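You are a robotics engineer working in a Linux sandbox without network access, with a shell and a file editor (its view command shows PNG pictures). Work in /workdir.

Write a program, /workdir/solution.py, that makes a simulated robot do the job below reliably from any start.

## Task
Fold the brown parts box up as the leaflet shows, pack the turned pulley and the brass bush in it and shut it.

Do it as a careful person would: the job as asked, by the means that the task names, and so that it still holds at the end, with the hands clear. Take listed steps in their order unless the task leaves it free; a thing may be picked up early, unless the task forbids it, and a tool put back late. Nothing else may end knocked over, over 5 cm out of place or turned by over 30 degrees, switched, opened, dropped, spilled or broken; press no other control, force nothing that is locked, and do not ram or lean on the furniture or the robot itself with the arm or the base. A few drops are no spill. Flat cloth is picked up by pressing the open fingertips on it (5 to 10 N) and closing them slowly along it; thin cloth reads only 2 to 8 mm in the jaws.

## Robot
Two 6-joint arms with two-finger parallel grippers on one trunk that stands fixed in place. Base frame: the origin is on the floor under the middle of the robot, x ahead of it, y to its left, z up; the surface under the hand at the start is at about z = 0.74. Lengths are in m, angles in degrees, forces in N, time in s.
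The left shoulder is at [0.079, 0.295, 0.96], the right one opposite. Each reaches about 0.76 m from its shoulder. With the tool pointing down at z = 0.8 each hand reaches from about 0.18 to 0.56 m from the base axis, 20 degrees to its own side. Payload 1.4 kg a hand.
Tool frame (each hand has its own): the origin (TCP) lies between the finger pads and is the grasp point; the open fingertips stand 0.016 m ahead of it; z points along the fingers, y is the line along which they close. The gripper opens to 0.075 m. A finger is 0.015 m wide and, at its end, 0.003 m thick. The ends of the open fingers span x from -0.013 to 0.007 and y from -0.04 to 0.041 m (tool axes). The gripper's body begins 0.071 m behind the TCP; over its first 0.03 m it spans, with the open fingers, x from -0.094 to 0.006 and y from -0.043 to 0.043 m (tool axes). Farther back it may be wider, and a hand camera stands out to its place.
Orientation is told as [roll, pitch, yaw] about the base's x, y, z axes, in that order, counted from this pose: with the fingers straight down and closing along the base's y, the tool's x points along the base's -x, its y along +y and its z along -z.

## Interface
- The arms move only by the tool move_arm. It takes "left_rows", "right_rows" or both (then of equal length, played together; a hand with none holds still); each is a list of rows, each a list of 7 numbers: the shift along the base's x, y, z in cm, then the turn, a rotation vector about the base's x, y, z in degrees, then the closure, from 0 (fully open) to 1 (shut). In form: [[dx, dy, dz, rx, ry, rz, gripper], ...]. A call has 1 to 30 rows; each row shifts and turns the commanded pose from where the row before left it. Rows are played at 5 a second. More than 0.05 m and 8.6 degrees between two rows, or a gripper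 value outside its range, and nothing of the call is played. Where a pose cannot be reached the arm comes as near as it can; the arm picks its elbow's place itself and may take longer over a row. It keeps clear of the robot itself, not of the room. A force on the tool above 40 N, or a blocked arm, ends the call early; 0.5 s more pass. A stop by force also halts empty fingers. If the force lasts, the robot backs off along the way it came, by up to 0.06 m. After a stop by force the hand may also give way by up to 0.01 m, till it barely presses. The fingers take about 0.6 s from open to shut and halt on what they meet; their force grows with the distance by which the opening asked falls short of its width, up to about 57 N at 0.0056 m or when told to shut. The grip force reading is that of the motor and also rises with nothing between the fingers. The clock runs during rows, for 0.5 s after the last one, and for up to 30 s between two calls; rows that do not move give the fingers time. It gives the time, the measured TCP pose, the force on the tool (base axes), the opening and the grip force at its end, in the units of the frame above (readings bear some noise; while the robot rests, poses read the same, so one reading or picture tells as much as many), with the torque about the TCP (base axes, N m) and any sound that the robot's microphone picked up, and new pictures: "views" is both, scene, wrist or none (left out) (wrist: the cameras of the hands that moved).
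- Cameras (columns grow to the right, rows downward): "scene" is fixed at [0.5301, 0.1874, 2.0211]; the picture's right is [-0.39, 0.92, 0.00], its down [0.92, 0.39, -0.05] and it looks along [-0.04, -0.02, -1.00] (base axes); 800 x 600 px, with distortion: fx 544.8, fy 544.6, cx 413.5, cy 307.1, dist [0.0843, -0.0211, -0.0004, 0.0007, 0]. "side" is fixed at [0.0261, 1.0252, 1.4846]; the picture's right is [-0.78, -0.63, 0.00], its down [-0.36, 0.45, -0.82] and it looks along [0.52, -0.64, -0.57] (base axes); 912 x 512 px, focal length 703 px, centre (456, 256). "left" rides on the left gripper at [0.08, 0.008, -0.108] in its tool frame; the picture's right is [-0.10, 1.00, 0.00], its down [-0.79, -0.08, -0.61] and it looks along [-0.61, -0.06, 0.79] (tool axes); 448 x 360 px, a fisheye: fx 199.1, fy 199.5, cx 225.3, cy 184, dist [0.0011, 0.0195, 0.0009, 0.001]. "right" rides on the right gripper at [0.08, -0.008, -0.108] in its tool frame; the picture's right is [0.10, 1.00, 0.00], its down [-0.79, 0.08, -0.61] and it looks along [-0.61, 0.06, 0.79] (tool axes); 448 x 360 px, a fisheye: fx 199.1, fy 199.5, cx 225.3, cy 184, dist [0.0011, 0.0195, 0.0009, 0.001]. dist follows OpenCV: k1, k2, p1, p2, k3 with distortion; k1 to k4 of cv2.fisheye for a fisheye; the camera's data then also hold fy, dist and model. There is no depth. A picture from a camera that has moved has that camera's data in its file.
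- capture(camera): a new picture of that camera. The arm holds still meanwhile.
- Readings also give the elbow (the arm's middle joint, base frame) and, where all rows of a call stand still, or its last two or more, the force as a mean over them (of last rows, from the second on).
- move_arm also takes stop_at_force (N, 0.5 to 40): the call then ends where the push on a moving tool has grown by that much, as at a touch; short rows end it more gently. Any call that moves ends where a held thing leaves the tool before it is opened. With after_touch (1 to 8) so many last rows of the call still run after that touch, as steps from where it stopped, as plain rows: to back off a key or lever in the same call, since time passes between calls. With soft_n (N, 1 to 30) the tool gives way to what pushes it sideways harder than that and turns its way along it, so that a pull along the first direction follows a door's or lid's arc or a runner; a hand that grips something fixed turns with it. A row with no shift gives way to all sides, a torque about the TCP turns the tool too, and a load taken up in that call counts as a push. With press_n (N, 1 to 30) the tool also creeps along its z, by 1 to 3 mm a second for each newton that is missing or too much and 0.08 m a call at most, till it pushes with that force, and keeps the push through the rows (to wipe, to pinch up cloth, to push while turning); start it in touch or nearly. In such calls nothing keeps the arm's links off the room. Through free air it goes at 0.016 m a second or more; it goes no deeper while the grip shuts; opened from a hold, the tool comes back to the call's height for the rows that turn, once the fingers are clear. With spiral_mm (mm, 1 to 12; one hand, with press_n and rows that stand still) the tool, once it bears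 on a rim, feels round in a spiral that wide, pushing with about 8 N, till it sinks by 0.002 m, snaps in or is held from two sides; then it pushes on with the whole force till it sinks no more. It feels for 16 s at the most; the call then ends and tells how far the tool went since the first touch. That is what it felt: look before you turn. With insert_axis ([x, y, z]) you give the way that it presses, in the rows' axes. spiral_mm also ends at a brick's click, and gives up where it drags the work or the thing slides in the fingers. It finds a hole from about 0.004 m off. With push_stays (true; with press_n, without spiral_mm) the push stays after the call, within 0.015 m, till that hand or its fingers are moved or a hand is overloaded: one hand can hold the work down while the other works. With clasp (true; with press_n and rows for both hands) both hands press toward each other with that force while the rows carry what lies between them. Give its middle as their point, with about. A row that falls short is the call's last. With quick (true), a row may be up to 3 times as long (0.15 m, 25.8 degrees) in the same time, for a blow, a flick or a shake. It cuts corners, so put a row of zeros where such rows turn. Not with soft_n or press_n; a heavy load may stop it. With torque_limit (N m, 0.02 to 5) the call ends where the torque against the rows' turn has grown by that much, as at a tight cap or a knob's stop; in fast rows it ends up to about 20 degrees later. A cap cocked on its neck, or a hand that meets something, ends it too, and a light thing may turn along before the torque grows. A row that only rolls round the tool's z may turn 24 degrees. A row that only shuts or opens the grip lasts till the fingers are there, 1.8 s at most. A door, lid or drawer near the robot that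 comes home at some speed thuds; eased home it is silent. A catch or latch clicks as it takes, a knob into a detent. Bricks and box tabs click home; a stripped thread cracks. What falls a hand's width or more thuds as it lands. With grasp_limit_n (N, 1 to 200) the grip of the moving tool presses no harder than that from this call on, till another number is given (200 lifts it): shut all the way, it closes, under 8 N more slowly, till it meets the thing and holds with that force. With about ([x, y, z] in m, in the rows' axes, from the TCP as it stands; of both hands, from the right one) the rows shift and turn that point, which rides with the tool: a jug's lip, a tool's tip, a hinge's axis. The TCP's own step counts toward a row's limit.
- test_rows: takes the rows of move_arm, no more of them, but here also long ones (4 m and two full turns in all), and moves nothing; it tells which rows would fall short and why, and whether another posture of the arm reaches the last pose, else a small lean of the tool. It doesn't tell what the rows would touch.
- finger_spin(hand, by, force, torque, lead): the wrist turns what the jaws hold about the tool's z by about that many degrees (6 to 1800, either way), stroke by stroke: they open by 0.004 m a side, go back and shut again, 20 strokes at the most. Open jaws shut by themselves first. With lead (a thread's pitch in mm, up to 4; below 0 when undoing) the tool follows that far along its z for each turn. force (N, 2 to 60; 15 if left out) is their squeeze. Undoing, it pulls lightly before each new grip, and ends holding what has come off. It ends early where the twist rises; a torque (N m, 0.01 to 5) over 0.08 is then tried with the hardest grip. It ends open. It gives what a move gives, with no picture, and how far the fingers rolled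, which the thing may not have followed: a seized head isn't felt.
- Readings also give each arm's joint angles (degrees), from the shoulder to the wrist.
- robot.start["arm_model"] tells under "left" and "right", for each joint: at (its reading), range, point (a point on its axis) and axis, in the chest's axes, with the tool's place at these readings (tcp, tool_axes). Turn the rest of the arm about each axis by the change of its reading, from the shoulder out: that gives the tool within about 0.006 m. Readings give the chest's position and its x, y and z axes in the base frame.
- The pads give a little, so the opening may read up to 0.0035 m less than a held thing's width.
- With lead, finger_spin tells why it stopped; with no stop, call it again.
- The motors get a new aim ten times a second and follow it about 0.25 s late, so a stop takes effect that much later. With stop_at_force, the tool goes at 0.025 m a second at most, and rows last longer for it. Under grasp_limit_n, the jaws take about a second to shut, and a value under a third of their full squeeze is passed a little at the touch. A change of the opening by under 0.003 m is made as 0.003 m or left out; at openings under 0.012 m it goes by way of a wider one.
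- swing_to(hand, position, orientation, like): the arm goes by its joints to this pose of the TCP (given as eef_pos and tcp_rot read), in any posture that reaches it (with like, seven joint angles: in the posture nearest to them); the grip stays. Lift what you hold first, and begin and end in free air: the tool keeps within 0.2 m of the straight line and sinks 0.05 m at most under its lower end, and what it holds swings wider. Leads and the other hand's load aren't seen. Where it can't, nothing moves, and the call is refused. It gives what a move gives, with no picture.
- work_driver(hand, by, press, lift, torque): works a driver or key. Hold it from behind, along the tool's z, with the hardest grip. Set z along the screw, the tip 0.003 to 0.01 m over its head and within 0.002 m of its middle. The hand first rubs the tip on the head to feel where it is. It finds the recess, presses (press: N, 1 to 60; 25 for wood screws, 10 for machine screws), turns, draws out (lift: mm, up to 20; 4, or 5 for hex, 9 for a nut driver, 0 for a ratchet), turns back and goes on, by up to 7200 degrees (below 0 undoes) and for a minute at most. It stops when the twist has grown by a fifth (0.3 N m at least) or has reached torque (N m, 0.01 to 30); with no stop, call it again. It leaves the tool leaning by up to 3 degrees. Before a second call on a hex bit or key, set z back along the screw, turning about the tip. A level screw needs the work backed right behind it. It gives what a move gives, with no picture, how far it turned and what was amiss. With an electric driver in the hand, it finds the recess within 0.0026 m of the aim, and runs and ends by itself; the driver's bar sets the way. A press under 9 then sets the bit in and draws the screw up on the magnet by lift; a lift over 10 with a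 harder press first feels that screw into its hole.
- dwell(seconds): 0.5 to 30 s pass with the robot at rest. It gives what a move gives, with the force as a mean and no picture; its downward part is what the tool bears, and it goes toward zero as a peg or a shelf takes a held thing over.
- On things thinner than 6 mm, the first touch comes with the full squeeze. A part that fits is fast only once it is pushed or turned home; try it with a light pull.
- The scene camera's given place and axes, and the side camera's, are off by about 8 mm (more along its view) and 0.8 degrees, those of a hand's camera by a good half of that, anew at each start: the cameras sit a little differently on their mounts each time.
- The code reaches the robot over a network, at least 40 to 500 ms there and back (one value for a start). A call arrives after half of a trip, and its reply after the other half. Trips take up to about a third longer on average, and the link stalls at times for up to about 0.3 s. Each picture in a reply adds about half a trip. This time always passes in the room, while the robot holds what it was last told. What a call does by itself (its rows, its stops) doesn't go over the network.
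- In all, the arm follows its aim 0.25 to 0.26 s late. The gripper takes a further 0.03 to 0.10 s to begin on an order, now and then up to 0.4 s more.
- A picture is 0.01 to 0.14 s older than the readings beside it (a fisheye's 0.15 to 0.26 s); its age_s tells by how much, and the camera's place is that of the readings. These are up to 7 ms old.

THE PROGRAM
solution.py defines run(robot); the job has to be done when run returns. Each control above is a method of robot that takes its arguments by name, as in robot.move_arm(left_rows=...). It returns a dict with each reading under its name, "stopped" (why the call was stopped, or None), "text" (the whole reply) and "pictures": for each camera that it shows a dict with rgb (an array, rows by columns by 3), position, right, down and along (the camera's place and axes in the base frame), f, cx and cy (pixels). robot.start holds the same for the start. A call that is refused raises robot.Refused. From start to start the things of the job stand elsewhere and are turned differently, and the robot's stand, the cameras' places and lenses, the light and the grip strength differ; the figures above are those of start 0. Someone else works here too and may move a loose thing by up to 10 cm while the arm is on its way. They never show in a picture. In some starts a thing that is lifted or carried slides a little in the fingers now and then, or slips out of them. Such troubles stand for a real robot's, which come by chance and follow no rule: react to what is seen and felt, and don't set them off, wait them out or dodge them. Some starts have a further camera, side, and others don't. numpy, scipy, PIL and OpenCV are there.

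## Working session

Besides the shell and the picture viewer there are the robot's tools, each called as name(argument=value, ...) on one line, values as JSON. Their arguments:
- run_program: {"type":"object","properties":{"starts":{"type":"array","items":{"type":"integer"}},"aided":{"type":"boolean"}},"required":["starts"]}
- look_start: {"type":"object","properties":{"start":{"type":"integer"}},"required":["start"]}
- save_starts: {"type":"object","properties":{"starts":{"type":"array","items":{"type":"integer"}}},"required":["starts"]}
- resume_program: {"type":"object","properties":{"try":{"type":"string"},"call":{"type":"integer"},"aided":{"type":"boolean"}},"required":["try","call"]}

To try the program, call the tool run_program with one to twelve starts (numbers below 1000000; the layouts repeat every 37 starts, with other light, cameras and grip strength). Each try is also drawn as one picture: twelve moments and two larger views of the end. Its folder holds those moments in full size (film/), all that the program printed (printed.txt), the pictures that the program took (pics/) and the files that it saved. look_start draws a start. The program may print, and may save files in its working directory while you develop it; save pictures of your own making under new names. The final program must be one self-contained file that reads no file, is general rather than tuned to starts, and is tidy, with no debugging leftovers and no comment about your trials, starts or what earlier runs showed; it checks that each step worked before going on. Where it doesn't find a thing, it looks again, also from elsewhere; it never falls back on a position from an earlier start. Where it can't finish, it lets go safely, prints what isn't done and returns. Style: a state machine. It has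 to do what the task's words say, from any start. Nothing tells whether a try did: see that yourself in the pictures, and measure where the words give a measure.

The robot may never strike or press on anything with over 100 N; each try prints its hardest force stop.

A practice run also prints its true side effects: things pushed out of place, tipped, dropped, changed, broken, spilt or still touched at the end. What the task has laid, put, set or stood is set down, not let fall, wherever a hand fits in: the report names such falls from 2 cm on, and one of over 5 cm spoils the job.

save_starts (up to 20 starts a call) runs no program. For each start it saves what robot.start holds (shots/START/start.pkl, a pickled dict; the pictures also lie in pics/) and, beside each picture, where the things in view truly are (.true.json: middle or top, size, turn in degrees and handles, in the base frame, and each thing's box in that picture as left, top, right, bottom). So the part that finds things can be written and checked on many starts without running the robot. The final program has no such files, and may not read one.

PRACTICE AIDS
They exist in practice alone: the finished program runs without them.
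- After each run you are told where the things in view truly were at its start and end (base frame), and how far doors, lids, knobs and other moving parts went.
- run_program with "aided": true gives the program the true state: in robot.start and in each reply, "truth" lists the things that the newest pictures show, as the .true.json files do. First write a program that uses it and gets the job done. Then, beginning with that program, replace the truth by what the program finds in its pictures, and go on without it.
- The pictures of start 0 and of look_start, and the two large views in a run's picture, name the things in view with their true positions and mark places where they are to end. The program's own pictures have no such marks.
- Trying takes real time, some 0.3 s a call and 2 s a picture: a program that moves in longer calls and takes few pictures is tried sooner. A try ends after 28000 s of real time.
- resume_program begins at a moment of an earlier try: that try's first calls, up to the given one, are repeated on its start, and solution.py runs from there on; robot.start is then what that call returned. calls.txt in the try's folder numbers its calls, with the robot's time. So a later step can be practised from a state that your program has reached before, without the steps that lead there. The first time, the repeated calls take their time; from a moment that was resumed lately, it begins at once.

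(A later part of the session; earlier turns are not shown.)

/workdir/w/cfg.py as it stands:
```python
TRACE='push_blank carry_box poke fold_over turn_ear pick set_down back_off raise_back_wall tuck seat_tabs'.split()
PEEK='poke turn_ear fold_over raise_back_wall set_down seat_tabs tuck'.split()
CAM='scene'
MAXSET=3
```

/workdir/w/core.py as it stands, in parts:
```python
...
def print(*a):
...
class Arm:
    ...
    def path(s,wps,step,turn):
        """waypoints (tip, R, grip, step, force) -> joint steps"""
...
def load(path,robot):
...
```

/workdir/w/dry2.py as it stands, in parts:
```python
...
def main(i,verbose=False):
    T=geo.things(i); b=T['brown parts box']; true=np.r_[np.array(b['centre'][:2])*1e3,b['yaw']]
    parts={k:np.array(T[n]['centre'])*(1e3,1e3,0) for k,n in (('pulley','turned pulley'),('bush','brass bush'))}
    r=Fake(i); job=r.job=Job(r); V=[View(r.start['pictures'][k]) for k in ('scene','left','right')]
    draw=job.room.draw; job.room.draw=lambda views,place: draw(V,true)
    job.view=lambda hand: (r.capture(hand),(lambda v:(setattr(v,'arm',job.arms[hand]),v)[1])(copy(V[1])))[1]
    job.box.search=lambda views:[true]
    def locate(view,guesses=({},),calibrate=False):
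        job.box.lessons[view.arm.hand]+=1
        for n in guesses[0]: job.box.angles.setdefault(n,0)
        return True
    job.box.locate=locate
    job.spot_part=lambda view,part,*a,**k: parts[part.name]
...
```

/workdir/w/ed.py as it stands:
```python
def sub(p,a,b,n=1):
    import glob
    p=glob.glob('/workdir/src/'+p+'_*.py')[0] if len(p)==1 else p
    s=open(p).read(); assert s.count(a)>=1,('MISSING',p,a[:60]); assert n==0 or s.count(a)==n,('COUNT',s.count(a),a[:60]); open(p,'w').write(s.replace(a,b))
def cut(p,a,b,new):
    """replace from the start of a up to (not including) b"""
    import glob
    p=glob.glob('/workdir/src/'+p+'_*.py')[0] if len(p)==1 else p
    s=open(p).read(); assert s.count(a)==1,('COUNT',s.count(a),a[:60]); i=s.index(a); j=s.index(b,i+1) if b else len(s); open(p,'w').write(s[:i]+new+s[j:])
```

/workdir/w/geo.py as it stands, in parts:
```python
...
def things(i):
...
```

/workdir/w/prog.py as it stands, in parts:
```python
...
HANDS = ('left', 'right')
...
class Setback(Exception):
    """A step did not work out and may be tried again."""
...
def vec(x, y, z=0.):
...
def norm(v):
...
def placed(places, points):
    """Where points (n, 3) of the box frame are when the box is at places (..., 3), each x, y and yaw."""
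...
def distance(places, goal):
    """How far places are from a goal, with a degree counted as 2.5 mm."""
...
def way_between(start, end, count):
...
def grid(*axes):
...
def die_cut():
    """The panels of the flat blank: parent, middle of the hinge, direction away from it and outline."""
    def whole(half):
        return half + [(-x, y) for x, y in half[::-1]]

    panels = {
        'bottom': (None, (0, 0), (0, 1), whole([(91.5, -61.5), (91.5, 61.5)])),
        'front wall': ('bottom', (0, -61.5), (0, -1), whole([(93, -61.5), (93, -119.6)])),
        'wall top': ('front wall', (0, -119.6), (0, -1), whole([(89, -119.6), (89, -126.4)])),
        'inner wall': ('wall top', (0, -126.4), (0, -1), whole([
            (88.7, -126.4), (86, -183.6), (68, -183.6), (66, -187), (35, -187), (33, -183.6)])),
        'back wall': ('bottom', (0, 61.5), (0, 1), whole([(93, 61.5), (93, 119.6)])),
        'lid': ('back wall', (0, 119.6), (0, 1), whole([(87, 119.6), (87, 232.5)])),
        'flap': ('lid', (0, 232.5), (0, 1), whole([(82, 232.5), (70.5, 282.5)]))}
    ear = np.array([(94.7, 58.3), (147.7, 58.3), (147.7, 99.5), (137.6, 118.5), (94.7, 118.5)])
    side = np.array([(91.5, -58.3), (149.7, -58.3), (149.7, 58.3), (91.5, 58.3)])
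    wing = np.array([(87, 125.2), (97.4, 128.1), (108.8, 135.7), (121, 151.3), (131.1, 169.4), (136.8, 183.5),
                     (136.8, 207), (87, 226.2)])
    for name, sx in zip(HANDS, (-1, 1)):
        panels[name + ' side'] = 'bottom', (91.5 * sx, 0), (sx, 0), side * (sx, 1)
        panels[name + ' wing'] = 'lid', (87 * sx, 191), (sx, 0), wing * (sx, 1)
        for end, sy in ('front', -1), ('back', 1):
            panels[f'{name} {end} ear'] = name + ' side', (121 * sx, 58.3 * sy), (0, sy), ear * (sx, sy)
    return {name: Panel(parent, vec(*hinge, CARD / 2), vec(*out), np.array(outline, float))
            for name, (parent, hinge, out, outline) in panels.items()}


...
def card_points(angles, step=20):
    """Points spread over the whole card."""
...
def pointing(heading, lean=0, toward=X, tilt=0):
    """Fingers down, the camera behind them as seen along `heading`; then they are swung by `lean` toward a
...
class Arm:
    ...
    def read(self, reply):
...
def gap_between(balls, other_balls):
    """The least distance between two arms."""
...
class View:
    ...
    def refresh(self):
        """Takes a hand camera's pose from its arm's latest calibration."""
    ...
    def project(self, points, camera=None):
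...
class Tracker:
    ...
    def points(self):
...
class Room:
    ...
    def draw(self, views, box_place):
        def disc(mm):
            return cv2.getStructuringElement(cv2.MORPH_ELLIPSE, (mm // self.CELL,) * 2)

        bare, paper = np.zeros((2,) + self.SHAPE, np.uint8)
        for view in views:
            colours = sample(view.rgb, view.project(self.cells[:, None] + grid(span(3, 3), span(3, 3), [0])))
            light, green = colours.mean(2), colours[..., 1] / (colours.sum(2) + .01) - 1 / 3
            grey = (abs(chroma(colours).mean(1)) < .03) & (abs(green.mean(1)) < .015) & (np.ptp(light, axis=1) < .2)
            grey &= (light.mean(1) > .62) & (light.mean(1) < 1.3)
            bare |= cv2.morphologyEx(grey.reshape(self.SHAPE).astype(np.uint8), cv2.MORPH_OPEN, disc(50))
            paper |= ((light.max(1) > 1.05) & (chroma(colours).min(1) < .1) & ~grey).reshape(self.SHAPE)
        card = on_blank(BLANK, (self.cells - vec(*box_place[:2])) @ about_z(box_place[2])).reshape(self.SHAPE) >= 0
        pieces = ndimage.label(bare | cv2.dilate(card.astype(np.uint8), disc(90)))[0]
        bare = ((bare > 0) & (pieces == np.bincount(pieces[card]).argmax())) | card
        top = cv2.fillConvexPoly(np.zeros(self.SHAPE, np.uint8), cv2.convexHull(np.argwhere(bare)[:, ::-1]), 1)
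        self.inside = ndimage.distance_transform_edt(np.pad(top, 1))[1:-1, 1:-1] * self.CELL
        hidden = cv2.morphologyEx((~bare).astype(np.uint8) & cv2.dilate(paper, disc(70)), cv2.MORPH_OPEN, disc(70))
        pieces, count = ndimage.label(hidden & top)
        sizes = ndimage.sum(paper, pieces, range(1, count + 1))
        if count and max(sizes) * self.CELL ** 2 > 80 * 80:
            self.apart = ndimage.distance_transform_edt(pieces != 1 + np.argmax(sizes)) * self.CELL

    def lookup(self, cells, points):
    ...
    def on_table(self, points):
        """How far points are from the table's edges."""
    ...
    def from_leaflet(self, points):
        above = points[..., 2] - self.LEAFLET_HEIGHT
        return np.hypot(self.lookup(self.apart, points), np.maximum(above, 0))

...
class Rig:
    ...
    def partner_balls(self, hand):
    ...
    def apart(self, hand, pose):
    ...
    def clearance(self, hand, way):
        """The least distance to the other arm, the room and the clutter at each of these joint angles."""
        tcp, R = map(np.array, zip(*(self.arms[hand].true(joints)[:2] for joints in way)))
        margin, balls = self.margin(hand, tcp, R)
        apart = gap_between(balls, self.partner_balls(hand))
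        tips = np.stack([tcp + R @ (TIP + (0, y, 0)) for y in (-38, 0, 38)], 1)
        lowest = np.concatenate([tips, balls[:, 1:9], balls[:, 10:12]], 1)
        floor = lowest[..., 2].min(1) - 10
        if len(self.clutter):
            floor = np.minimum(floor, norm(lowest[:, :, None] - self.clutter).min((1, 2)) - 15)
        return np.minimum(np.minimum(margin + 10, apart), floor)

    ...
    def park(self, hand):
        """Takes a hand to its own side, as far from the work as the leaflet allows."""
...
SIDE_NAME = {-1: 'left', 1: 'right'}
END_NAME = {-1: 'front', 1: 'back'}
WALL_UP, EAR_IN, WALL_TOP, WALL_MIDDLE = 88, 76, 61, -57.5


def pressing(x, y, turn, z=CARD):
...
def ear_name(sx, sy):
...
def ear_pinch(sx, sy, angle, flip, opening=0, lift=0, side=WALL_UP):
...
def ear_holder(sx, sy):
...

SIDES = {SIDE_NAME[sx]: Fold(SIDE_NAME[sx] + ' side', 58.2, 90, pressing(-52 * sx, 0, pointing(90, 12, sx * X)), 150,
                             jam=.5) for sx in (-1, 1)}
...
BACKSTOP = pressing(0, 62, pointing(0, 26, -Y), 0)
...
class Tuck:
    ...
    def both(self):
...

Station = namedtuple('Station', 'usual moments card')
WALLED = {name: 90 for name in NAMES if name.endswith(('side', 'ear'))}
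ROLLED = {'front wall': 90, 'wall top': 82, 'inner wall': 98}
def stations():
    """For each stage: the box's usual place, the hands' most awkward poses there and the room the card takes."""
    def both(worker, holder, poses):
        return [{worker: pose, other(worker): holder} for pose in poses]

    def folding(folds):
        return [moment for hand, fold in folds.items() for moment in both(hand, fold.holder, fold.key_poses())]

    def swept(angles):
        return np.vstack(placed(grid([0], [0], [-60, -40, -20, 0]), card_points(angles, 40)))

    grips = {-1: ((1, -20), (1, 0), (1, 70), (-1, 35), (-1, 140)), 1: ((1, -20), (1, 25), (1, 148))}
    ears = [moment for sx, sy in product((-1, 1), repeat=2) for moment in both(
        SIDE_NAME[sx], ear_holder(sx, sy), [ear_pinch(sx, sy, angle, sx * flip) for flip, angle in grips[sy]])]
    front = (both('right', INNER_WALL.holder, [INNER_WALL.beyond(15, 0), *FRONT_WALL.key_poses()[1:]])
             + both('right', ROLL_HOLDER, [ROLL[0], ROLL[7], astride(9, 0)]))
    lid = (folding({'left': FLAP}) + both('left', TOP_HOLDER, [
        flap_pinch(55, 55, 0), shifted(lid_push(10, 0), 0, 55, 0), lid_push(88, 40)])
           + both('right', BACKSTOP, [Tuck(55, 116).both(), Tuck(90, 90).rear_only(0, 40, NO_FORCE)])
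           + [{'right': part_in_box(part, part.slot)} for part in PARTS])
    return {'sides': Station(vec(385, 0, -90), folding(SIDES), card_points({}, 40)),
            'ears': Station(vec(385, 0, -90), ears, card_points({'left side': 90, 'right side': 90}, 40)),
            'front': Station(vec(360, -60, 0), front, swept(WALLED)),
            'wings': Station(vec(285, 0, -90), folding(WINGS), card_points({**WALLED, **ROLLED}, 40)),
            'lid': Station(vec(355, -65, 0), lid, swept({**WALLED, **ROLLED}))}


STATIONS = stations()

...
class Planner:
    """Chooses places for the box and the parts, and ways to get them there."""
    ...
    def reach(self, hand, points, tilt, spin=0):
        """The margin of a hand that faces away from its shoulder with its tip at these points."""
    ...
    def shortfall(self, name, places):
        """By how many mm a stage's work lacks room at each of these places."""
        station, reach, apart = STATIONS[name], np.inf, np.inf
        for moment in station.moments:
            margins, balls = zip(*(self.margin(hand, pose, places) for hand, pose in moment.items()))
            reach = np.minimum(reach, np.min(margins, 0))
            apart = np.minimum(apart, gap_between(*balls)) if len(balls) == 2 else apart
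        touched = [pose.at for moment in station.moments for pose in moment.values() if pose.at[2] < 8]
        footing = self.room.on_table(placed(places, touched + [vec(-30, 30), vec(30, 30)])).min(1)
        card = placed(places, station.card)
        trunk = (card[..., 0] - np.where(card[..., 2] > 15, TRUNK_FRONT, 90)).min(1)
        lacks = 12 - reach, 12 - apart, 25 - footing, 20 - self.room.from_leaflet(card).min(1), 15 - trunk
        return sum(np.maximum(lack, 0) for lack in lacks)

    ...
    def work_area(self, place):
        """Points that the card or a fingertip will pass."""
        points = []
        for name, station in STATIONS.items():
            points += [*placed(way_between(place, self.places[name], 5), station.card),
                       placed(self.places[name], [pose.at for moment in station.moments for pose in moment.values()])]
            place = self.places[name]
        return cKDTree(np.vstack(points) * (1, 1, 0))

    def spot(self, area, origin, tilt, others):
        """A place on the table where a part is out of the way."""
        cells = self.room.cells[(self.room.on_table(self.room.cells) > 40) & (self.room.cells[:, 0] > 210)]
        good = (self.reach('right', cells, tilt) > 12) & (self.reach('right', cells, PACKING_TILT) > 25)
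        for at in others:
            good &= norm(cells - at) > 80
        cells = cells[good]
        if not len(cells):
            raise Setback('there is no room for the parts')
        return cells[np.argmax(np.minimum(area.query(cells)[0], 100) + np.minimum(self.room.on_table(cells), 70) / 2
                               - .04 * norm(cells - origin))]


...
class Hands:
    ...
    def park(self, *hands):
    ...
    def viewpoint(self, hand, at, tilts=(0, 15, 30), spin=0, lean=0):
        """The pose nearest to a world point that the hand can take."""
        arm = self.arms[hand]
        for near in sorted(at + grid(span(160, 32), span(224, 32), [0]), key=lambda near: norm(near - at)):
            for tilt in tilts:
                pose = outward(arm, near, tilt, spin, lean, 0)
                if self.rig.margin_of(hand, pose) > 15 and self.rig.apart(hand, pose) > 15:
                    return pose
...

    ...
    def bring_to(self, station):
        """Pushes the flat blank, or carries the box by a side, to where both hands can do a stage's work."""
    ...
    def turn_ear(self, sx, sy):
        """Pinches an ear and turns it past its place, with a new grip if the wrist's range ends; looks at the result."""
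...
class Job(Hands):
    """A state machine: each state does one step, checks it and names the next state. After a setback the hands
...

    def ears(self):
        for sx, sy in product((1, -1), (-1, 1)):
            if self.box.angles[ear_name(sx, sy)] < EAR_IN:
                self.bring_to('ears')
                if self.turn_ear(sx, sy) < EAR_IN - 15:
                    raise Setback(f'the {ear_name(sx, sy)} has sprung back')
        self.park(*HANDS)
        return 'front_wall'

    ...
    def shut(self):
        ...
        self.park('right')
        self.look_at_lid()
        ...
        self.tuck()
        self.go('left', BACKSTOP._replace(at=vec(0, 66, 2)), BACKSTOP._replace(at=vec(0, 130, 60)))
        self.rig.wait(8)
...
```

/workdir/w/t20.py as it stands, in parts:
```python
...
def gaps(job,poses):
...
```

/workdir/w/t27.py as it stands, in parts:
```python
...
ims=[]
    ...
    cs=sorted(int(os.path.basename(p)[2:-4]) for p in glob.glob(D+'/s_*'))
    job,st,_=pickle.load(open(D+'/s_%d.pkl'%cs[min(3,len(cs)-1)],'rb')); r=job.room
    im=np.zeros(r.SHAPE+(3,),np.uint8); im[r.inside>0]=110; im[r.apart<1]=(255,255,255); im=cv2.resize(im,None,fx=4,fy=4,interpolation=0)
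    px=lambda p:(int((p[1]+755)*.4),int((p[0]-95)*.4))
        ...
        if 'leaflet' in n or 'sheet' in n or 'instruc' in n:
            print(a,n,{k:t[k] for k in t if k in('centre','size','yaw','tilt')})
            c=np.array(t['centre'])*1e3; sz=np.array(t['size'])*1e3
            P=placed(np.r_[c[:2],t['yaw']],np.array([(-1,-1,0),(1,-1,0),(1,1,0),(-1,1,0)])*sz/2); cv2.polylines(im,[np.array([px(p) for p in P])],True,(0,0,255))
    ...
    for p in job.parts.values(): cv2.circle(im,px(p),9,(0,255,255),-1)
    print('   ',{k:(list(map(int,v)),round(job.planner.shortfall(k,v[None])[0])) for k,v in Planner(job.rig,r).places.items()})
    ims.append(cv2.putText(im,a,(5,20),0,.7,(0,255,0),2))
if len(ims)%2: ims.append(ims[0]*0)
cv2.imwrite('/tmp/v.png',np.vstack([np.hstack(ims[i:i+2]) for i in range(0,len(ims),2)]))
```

View /tmp/v.png

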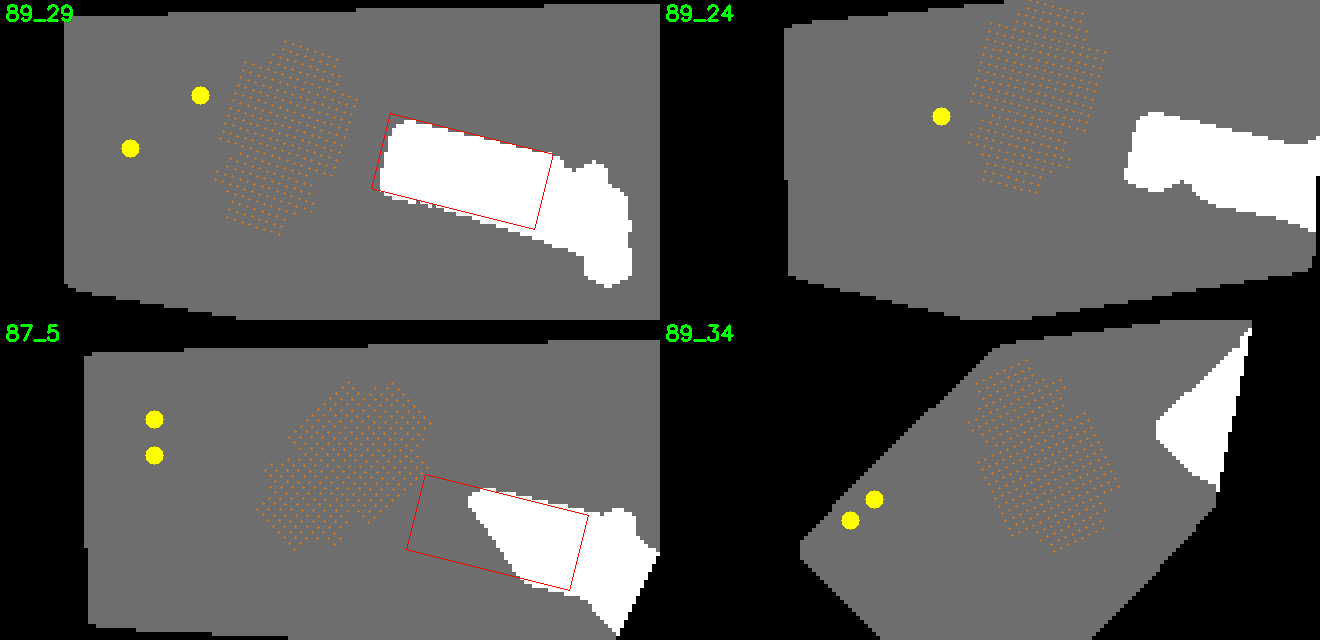

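```bash
cd /workdir && python3 - <<'E'
import sys,os,glob; sys.path.insert(0,'/workdir/w')
from dbg import *
import geo
for i in range(37):
    t=geo.things(i).get('leaflet')
    if t: print(i,np.rint(np.array(t['centre'][:2])*1e3),t['size'],t['yaw'],end=' | ')
D='runs/087_start5'; cs=sorted(int(os.path.basename(p)[2:-4]) for p in glob.glob(D+'/s_*'))
job,st,_=pickle.load(open(D+'/s_%d.pkl'%cs[2],'rb')); print(st,len(job.views))
t=geo.things(5)['leaflet']; ims=[]
for v in job.views[:12]:
    im=np.clip(v.rgb*140,0,255).astype(np.uint8)[...,::-1].copy(); v.refresh()
    P=np.array([(-210,-96,0),(210,-96,0),(210,0,265),(210,96,0),(-210,96,0),(-210,0,265),(-210,-96,0)]); P=np.vstack([np.linspace(a,b,12) for a,b in zip(P,P[1:])]+[np.linspace((-210,0,265),(210,0,265),12)])
    for p in v.project(placed(np.r_[np.array(t['centre'][:2])*1e3,t['yaw']],P)): cv2.circle(im,tuple(map(int,p)),1,(0,0,255),-1)
    ims.append(im)
cv2.imwrite('/tmp/v.png',np.vstack([np.hstack(ims[i:i+4]) for i in range(0,12,4)]))
E
```

```text
5 [626. 488.] [0.42, 0.193, 0.265] -104.0 | 17 [652. 522.] [0.42, 0.193, 0.265] -108.0 | 29 [524. 401.] [0.42, 0.193, 0.265] -104.0 | clear 14
```

View /tmp/v.png

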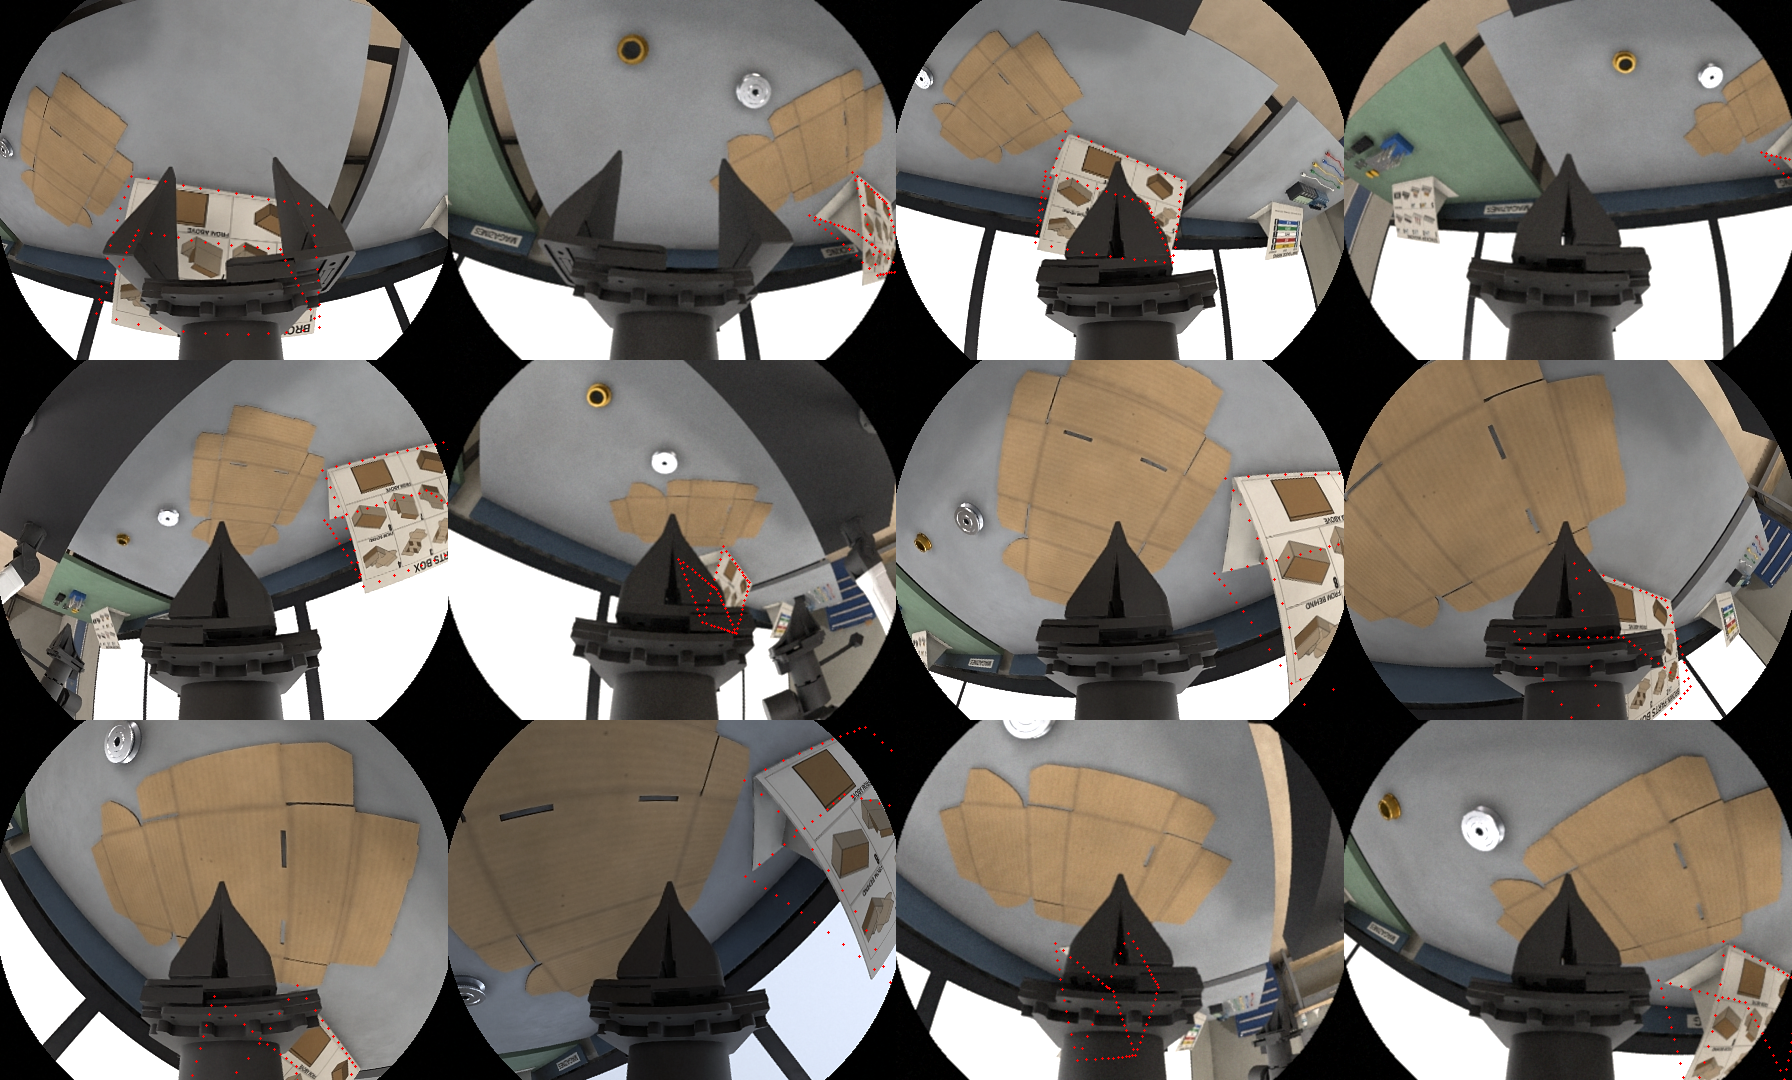

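```bash
cd /workdir && python3 - <<'E'
import sys; sys.path.insert(0,'/workdir/w')
from ed import *
sub('d',"bare |= cv2.morphologyEx(grey","bare += cv2.morphologyEx(grey")
sub('d',"""        pieces = ndimage.label(bare | cv2.dilate(card.astype(np.uint8), disc(90)))[0]
        bare = ((bare > 0) & (pieces == np.bincount(pieces[card]).argmax())) | card
        top = cv2.fillConvexPoly(np.zeros(self.SHAPE, np.uint8), cv2.convexHull(np.argwhere(bare)[:, ::-1]), 1)
""","""        pieces = ndimage.label(bare | cv2.dilate(card.astype(np.uint8), disc(90)))[0]
        sightings = bare * (pieces == np.bincount(pieces[card]).argmax()) + 2 * card
        top = cv2.fillConvexPoly(np.zeros(self.SHAPE, np.uint8), cv2.convexHull(np.argwhere(sightings)[:, ::-1]), 1)
""")
sub('d',"hidden = cv2.morphologyEx((~bare).astype(np.uint8) & cv2.dilate(paper, disc(70)), cv2.MORPH_OPEN, disc(70))","hidden = cv2.morphologyEx((sightings < 2) & cv2.dilate(paper, disc(70)), cv2.MORPH_OPEN, disc(70))")
sub('d',"""        above = points[..., 2] - self.LEAFLET_HEIGHT
        return np.hypot(self.lookup(self.apart, points), np.maximum(above, 0))""","""        \"\"\"How far points are from the leaflet, which leans away from the robot.\"\"\"
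        above = np.maximum(points[..., 2] - self.LEAFLET_HEIGHT, 0)
        return np.hypot(self.lookup(self.apart, points - .2 * (points[..., 2] - above)[..., None] * X), above)""")
s=open('w/t27.py').read()
s=s.replace("""job,st,_=pickle.load(open(D+'/s_%d.pkl'%cs[min(3,len(cs)-1)],'rb')); r=job.room""","""job,st,_=pickle.load(open(D+'/s_%d.pkl'%cs[2],'rb')); r=job.room; old=r.apart<1; r.draw([v.refresh() for v in job.views],job.box.place)""")
s=s.replace("im[r.apart<1]=(255,255,255);","im[r.apart<1]=(255,190,190); im[(r.apart<1)&old]=255;").replace("fx=4,fy=4","fx=2.5,fy=2.5").replace("*.4)","*.25)").replace("px(p),9","px(p),6")
s=s.replace("if len(ims)%2: ims.append(ims[0]*0)","while len(ims)%4: ims.append(ims[0]*0)").replace("i:i+2]) for i in range(0,len(ims),2)","i:i+4]) for i in range(0,len(ims),4)")
s=s.replace("print('   ',{k:(list(map(int,v)),round(job.planner.shortfall(k,v[None])[0])) for k,v in Planner(job.rig,r).places.items()})","print(a,{k:(list(map(int,v)),round(job.planner.shortfall(k,v[None])[0])) for k,v in Planner(job.rig,r).places.items() if distance(v,STATIONS[k].usual)>1})").replace("            print(a,n,{k:t[k] for k in t if k in('centre','size','yaw','tilt')})\n","")
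open('w/t27.py','w').write(s)
E
./build; python3 w/t27.py 89_29 89_24 87_5 89_34 87_1 87_2 87_9 89_13 89_31 89_1011 80_0 80_7
```

```text
89_29 {'sides': ([365, -40, -90], 0), 'ears': ([385, -20, -90], 3), 'front': ([360, -80, 0], 0), 'wings': ([265, -60, -100], 0), 'lid': ([335, -65, 10], 11)}
89_24 {}
87_5 {'lid': ([355, -65, 10], 0)}
89_34 {'sides': ([385, 20, -80], 0), 'ears': ([385, 40, -90], 23), 'front': ([380, -40, 30], 0), 'lid': ([355, -45, 0], 0)}
87_1 {}
87_2 {}
87_9 {}
89_13 {}
89_31 {}
89_1011 {}
80_0 {}
80_7 {}
```

View /tmp/v.png

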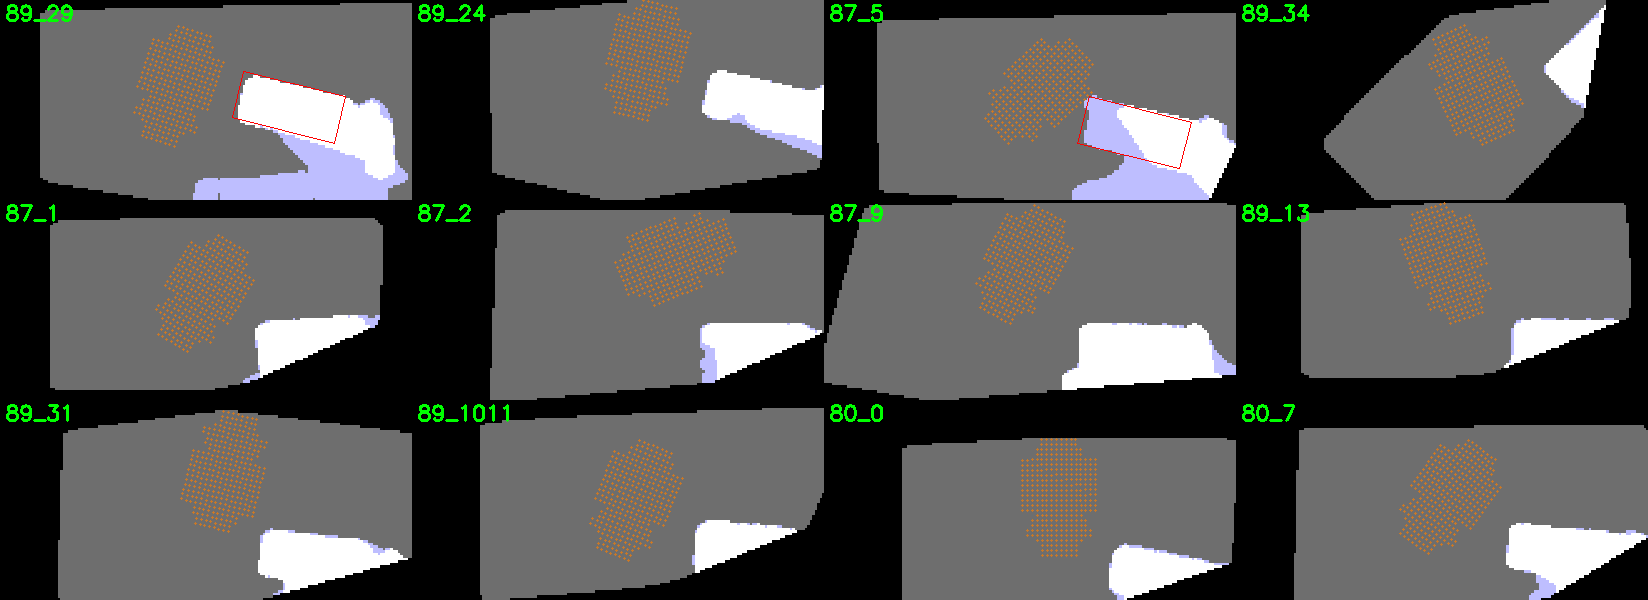

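```bash
cd /workdir && sed -i 's/draw(V,true)/draw(V*2,true)/' w/dry2.py && cat > w/t28.py <<'E'
import sys; sys.path.insert(0,'/workdir/w')
from dry2 import *
ims=[]
sp=Planner.spot
def spot(s,area,origin,tilt,others):
    res=sp(s,area,origin,tilt,others); r=s.room; c=r.cells
    im=np.zeros((len(c),3),np.uint8); im[r.on_table(c)>0]=70; im[r.on_table(c)>40]=110
    ok=(s.reach('right',c,tilt)>12)&(s.reach('right',c,15)>25)&(r.on_table(c)>40); d=area.query(c)[0]
    im[ok]=(0,0,160); im[ok&(d>45)]=(0,160,160); im[ok&(d>70)]=(0,200,0); im[(~ok)&(d<25)]=(120,60,60)
    im=cv2.resize(im.reshape(r.SHAPE+(3,)),None,fx=4,fy=4,interpolation=0); px=lambda p:(int((p[1]+755)*.4),int((p[0]-95)*.4))
    for p in others: cv2.circle(im,px(p),10,(255,255,255),1)
    cv2.circle(im,px(origin),10,(255,0,255),1); cv2.circle(im,px(res),10,(255,255,0),2); ims.append(im); print(origin.round(),res,tilt,area.query(res)[0])
    return res
Planner.spot=spot
Job.place=lambda s:'done'
for i in sys.argv[1:]: main(int(i))
if len(ims)%2: ims.append(ims[0]*0)
cv2.imwrite('/tmp/v.png',np.vstack([np.hstack(ims[i:i+2]) for i in range(0,len(ims),2)]))
E
python3 w/t28.py 14 34
```

```text
14 [275. 247. -31.] t118 (-29, ['set_down:1632', 'put_aside:1638', 'clear:1747'])
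```

View /tmp/v.png

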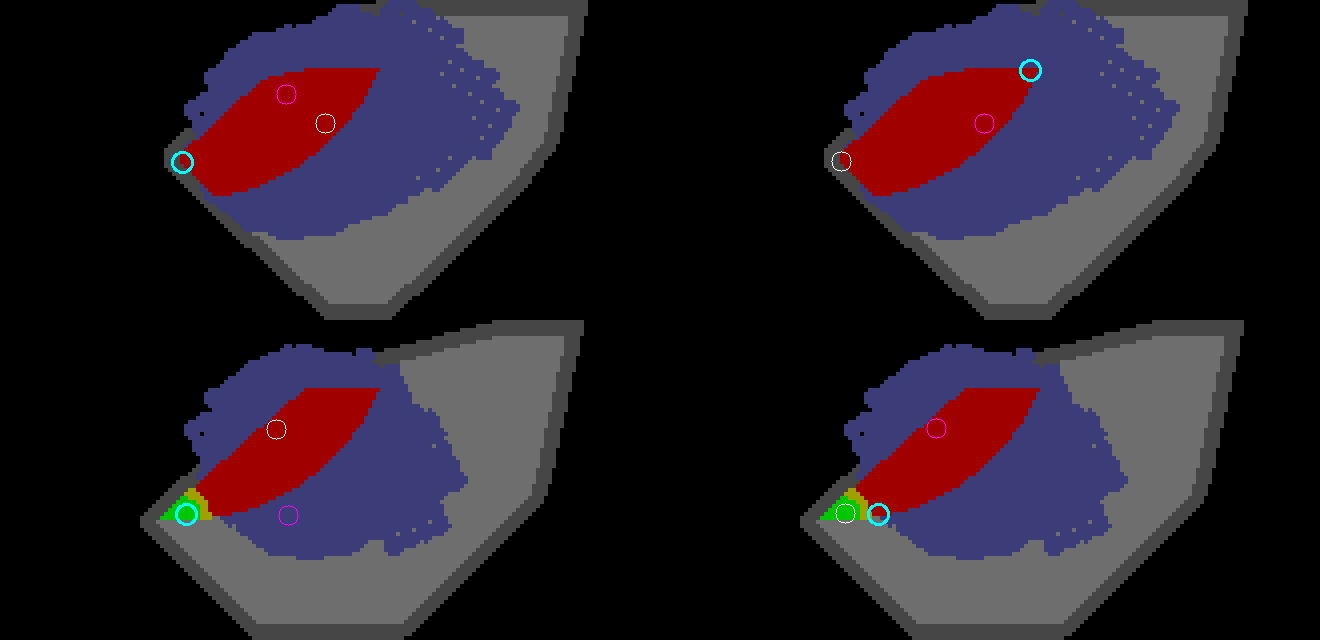

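```bash
cd /workdir && python3 - <<'E'
import sys; sys.path.insert(0,'/workdir/w')
from ed import *
sub('g',"Station = namedtuple('Station', 'usual moments card')","Station = namedtuple('Station', 'usual moments angles swing', defaults=((0,),))")
sub('g','''    """For each stage: the box's usual place, the hands' most awkward poses there and the room the card takes."""''','''    """For each stage: the box's usual place, the hands' most awkward poses there, how the box is folded, and the
    turns through which it arrives."""''')
sub('g','''    def swept(angles):
        return np.vstack(placed(grid([0], [0], [-60, -40, -20, 0]), card_points(angles, 40)))

''','')
cut('g',"    return {'sides': Station(","STATIONS = stations()",'''    return {'sides': Station(vec(385, 0, -90), folding(SIDES), {}),
            'ears': Station(vec(385, 0, -90), ears, {'left side': 90, 'right side': 90}),
            'front': Station(vec(360, -60, 0), front, WALLED, (-60, -40, -20, 0)),
            'wings': Station(vec(285, 0, -90), folding(WINGS), WALLED | ROLLED),
            'lid': Station(vec(355, -65, 0), lid, WALLED | ROLLED, (-60, -40, -20, 0))}


''')
sub('g',"        card = placed(places, station.card)\n","        card = placed(places, np.vstack(placed(grid([0], [0], station.swing), card_points(station.angles, 40))))\n")
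sub('g',"placed(way_between(place, self.places[name], 5), station.card)","placed(way_between(place, self.places[name], 10), card_points(station.angles))")
sub('g','''        cells = self.room.cells[(self.room.on_table(self.room.cells) > 40) & (self.room.cells[:, 0] > 210)]
''','''        cells = self.room.cells
        cells = cells[(self.room.on_table(cells) > 40) & (cells[:, 0] > 210) & (cells[:, 1] < 50)]
''')
sub('g',"good &= norm(cells - at) > 80","good &= norm(cells - at) > 75")
sub('f',"    return {name: Panel","    return {name: Panel",0) if False else None
E
./build; python3 --version; python3 w/t28.py 14 34
```

```text
Python 3.13.15
14 [275. 247. -31.] t119 (4, ['fly:1347', 'study_blank:1724', 'calibrate:1731'])
```

View /tmp/v.png

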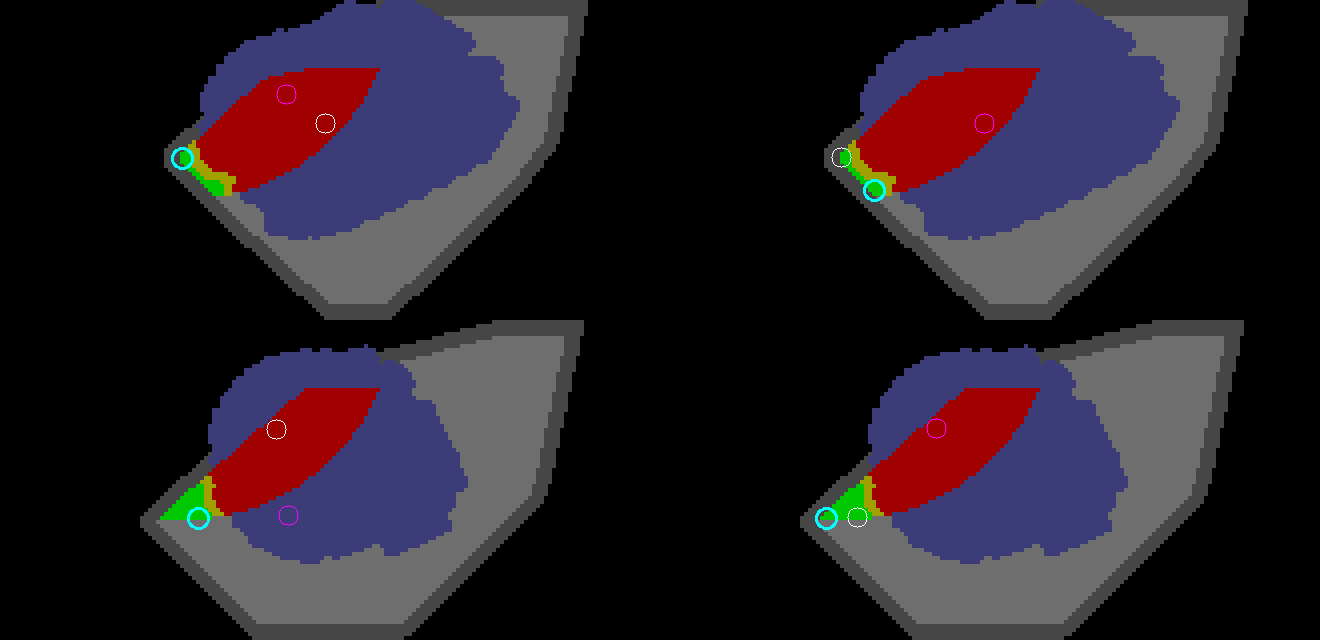

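```bash
cd /workdir && python3 - <<'E'
import sys; sys.path.insert(0,'/workdir/w')
from ed import *
sub('e',"        apart = gap_between(balls, self.partner_balls(hand))\n","        apart = gap_between(balls, self.partner_balls(hand)) - 10\n")
sub('h',"self.rig.apart(hand, pose) > 15","self.rig.apart(hand, pose) > 30")
sub('j',"BACKSTOP._replace(at=vec(0, 66, 2)), BACKSTOP._replace(at=vec(0, 130, 60))","BACKSTOP._replace(at=vec(0, 88, 2)), BACKSTOP._replace(at=vec(0, 135, 50))")
E
./build; w/dryall 30
```

```text
14 [275. 247. -31.] 9 3 t1331 
29 [ 380. -40. -109.] 2 4 t1306 (7, [fold_over:1497, sides:1762])
32 [ 348. 81. -154.] 3 1 t659 ears the left hand cannot reach [481. 52. 74.] @1673 ears:1771 turn_ear:1535 go:1331 move:890 steps:399 joints_for:365
```

```bash
cd /workdir && python3 - <<'E'
import sys; sys.path.insert(0,'/workdir/w')
from ed import *
cut('g',"    grips = {-1:","    front = (both(",'''    def turning(sx, sy):
        grips = ((1, -20, 0), (1, 25, 0), (1, 148, 0), (1, 88, 50)) if sy > 0 else (
            (1, -20, 0), (1, 0, 0), (1, 70, 0), (1, 40, 50), (-1, 35, 0), (-1, 140, 0), (-1, 84, 50))
        poses = [ear_pinch(sx, sy, angle, sx * flip, lift=lift) for flip, angle, lift in grips]
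        return Station(vec(385, 0, -90), both(SIDE_NAME[sx], ear_holder(sx, sy), poses), STANDING)

''')
sub('g',"            'ears': Station(vec(385, 0, -90), ears, {'left side': 90, 'right side': 90}),\n","            **{ear_name(*ear): turning(*ear) for ear in EARS},\n")
sub('g',"WALLED = {","STANDING = {'left side': 90, 'right side': 90}\nWALLED = {")
sub('f',"END_NAME = {-1: 'front', 1: 'back'}\n","END_NAME = {-1: 'front', 1: 'back'}\nEARS = (1, -1), (1, 1), (-1, -1), (-1, 1)\n")
sub('g',"12 - reach, 12 - apart","12 - reach, 22 - apart")
cut('j',"    def ears(self):","        self.park(*HANDS)\n        return 'front_wall'",'''    def ears(self):
        for ear in EARS:
            name = ear_name(*ear)
            if self.box.angles[name] < EAR_IN:
                self.bring_to(name)
                if self.turn_ear(*ear) < EAR_IN - 15:
                    raise Setback(f'the {name} has sprung back')
''')
E
./build; python3 w/dry2.py 11 29 32 34 v g | cut -c1-420 | grep -v "^[a-z_]* [0-9]* [0-9]* (\|push_bl\|The box" | sed 's/array//g; s/  */ /g'
```

```text
 gap 17 [25, 8, 14] 27 ['fold_over:1502', 'sides:1767']
 gap 19 [0, 8, 14] 14 ['fold_over:1505', 'sides:1767']
 gap 19 [24, 15, 7] 27 ['fold_over:1502', 'sides:1767']
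carry_box [360. -60. -0.]
 gap 18 [4, 14, 7] 6 ['poke:1473', 'front_wall:1800']
carry_box [285. 0. -90.]
carry_box [355. -65. 0.]
 gap 21 [17, 4, 3] 19 ['shut:1957']
 gap 15 [0, 4, 3] 27 ['shut:1959']
 gap 21 [3, 4, 3] 7 ['shut:1963']
11 [ 454. 127. -170.] 3 3 t1276 set p [ 590. -280.] set b [ 410. -350.] set p [319. -62.] set b [385. -62.]
{'sides': (([385., 0., -90.]), ([0.])), 'right front ear': (([385., 0., -90.]), ([0.])), 'right back ear': (([385., 0., -90.]), ([0.])), 'left front ear': (([385., 0., -90.]), ([0.])), 'left back ear': (([385., 0., -90.]), ([0.])), 'front': (([360., -60., 0.]), ([0.])), 'wings': (([285., 0., -90.]), ([1.49068256])), 'lid': (([355
 gap 7 [25, 14, 7] 27 ['fold_over:1502', 'sides:1767']
 gap 9 [0, 14, 7] 14 ['fold_over:1505', 'sides:1767']
carry_box [385. -20. -90.]
carry_box [360. -80. -0.]
 gap 19 [4, 15, 7] 6 ['poke:1473', 'front_wall:1800']
carry_box [ 265. -60. -100.]
carry_box [ 335. -105. 10.]
 gap 22 [1, 8, 15] 3 ['poke:1473', 'fold_over:1494', 'flap:1876']
 gap 14 [0, 4, 3] 26 ['shut:1959']
 gap 20 [3, 4, 3] 7 ['shut:1963']
29 [ 380. -40. -109.] 2 4 t1306 set p [ 450. -360.] set b [ 320. -380.] set p [ 299. -108.] set b [364. -97.]
{'sides': (([365., -20., -70.]), ([0.])), 'right front ear': (([385., -20., -90.]), ([0.])), 'right back ear': (([385., 0., -90.]), ([0.])), 'left front ear': (([385., 0., -90.]), ([0.])), 'left back ear': (([365., -20., -90.]), ([0.])), 'front': (([360., -80., 0.]), ([0.])), 'wings': (([ 265., -60., -100.]), ([1.49068256])), 'lid': (([
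 gap 16 [25, 8, 14] 27 ['fold_over:1502', 'sides:1767']
 gap 19 [0, 8, 14] 14 ['fold_over:1505', 'sides:1767']
 gap 20 [25, 14, 7] 27 ['fold_over:1502', 'sides:1767']
carry_box [385. 0. -80.]
carry_box [385. 0. -90.]
carry_box [365. -20. -80.]
carry_box [340. -60. -0.]
 gap 17 [4, 14, 7] 6 ['poke:1473', 'front_wall:1800']
 gap 22 [0, 14, 7] 15 ['poke:1483', 'front_wall:1800']
carry_box [ 245. -60. -100.]
carry_box [355. -85. 10.]
 gap 14 [0, 4, 3] 27 ['shut:1959']
 gap 20 [3, 4, 3] 7 ['shut:1963']
32 [ 348. 81. -154.] 3 6 t1368 set p [ 330. -360.] set b [ 410. -350.] set p [319. -88.] set b [384. -77.]
{'sides': (([365., 0., -90.]), ([0.])), 'right front ear': (([385., 0., -80.]), ([0.])), 'right back ear': (([385., 0., -90.]), ([0.])), 'left front ear': (([385., 0., -90.]), ([0.])), 'left back ear': (([365., -20., -80.]), ([0.])), 'front': (([340., -60., 0.]), ([0.])), 'wings': (([ 245., -60., -100.]), ([1.49068256])), 'lid': (([
 gap 17 [24, 8, 15] 27 ['fold_over:1502', 'sides:1767']
 gap 20 [0, 8, 15] 14 ['fold_over:1505', 'sides:1767']
 gap 20 [25, 14, 7] 27 ['fold_over:1502', 'sides:1767']
 gap 22 [0, 14, 7] 14 ['fold_over:1505', 'sides:1767']
carry_box [405. 20. 280.]
 gap 21 [19, 6, 14] 27 ['turn_ear:1533', 'ears:1777']
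carry_box [390. -4. 339.]
carry_box [380. -20. 380.]
 gap 17 [4, 14, 7] 6 ['poke:1473', 'front_wall:1800']
 gap 22 [0, 14, 7] 15 ['poke:1483', 'front_wall:1800']
carry_box [285. 0. 270.]
carry_box [355. -65. 360.]
 gap 21 [17, 4, 3] 19 ['shut:1957']
 gap 15 [0, 4, 3] 27 ['shut:1959']
 gap 21 [3, 4, 3] 7 ['shut:1963']
34 [468. 214. 114.] 5 5 t1325 set p [ 590. -260.] set b [ 590. -340.] set p [319. -62.] set b [385. -62.]
{'sides': (([385., 20., -90.]), ([0.])), 'right front ear': (([385., 0., -90.]), ([0.])), 'right back ear': (([385., 0., -90.]), ([0.])), 'left front ear': (([385., 0., -90.]), ([0.])), 'left back ear': (([405., 20., -80.]), ([0.])), 'front': (([380., -20., 20.]), ([0.])), 'wings': (([285., 0., -90.]), ([1.49068256])), 'lid': (([355
```

```bash
cd /workdir && python3 - <<'E'
import sys; sys.path.insert(0,'/workdir/w')
from ed import *
sub('f',"pressing(-52 * sx, 0, pointing(90, 12, sx * X))","pressing(-46 * sx, 0, pointing(90, 17, sx * X))")
E
./build; python3 w/dry2.py 29 g v | grep gap; cat w/cfg.py; cp -r src /tmp/src_091
```

```text
   gap 19 [25, 14, 7] 27 ['fold_over:1502', 'sides:1767']
   gap 19 [4, 15, 7] 6 ['poke:1473', 'front_wall:1800']
   gap 22 [1, 8, 15] 3 ['poke:1473', 'fold_over:1494', 'flap:1876']
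   gap 14 [0, 4, 3] 26 ['shut:1959']
   gap 20 [3, 4, 3] 7 ['shut:1963']
TRACE='push_blank carry_box poke fold_over turn_ear pick set_down back_off raise_back_wall tuck seat_tabs'.split()
PEEK='poke turn_ear fold_over raise_back_wall set_down seat_tabs tuck'.split()
CAM='scene'
MAXSET=3
```

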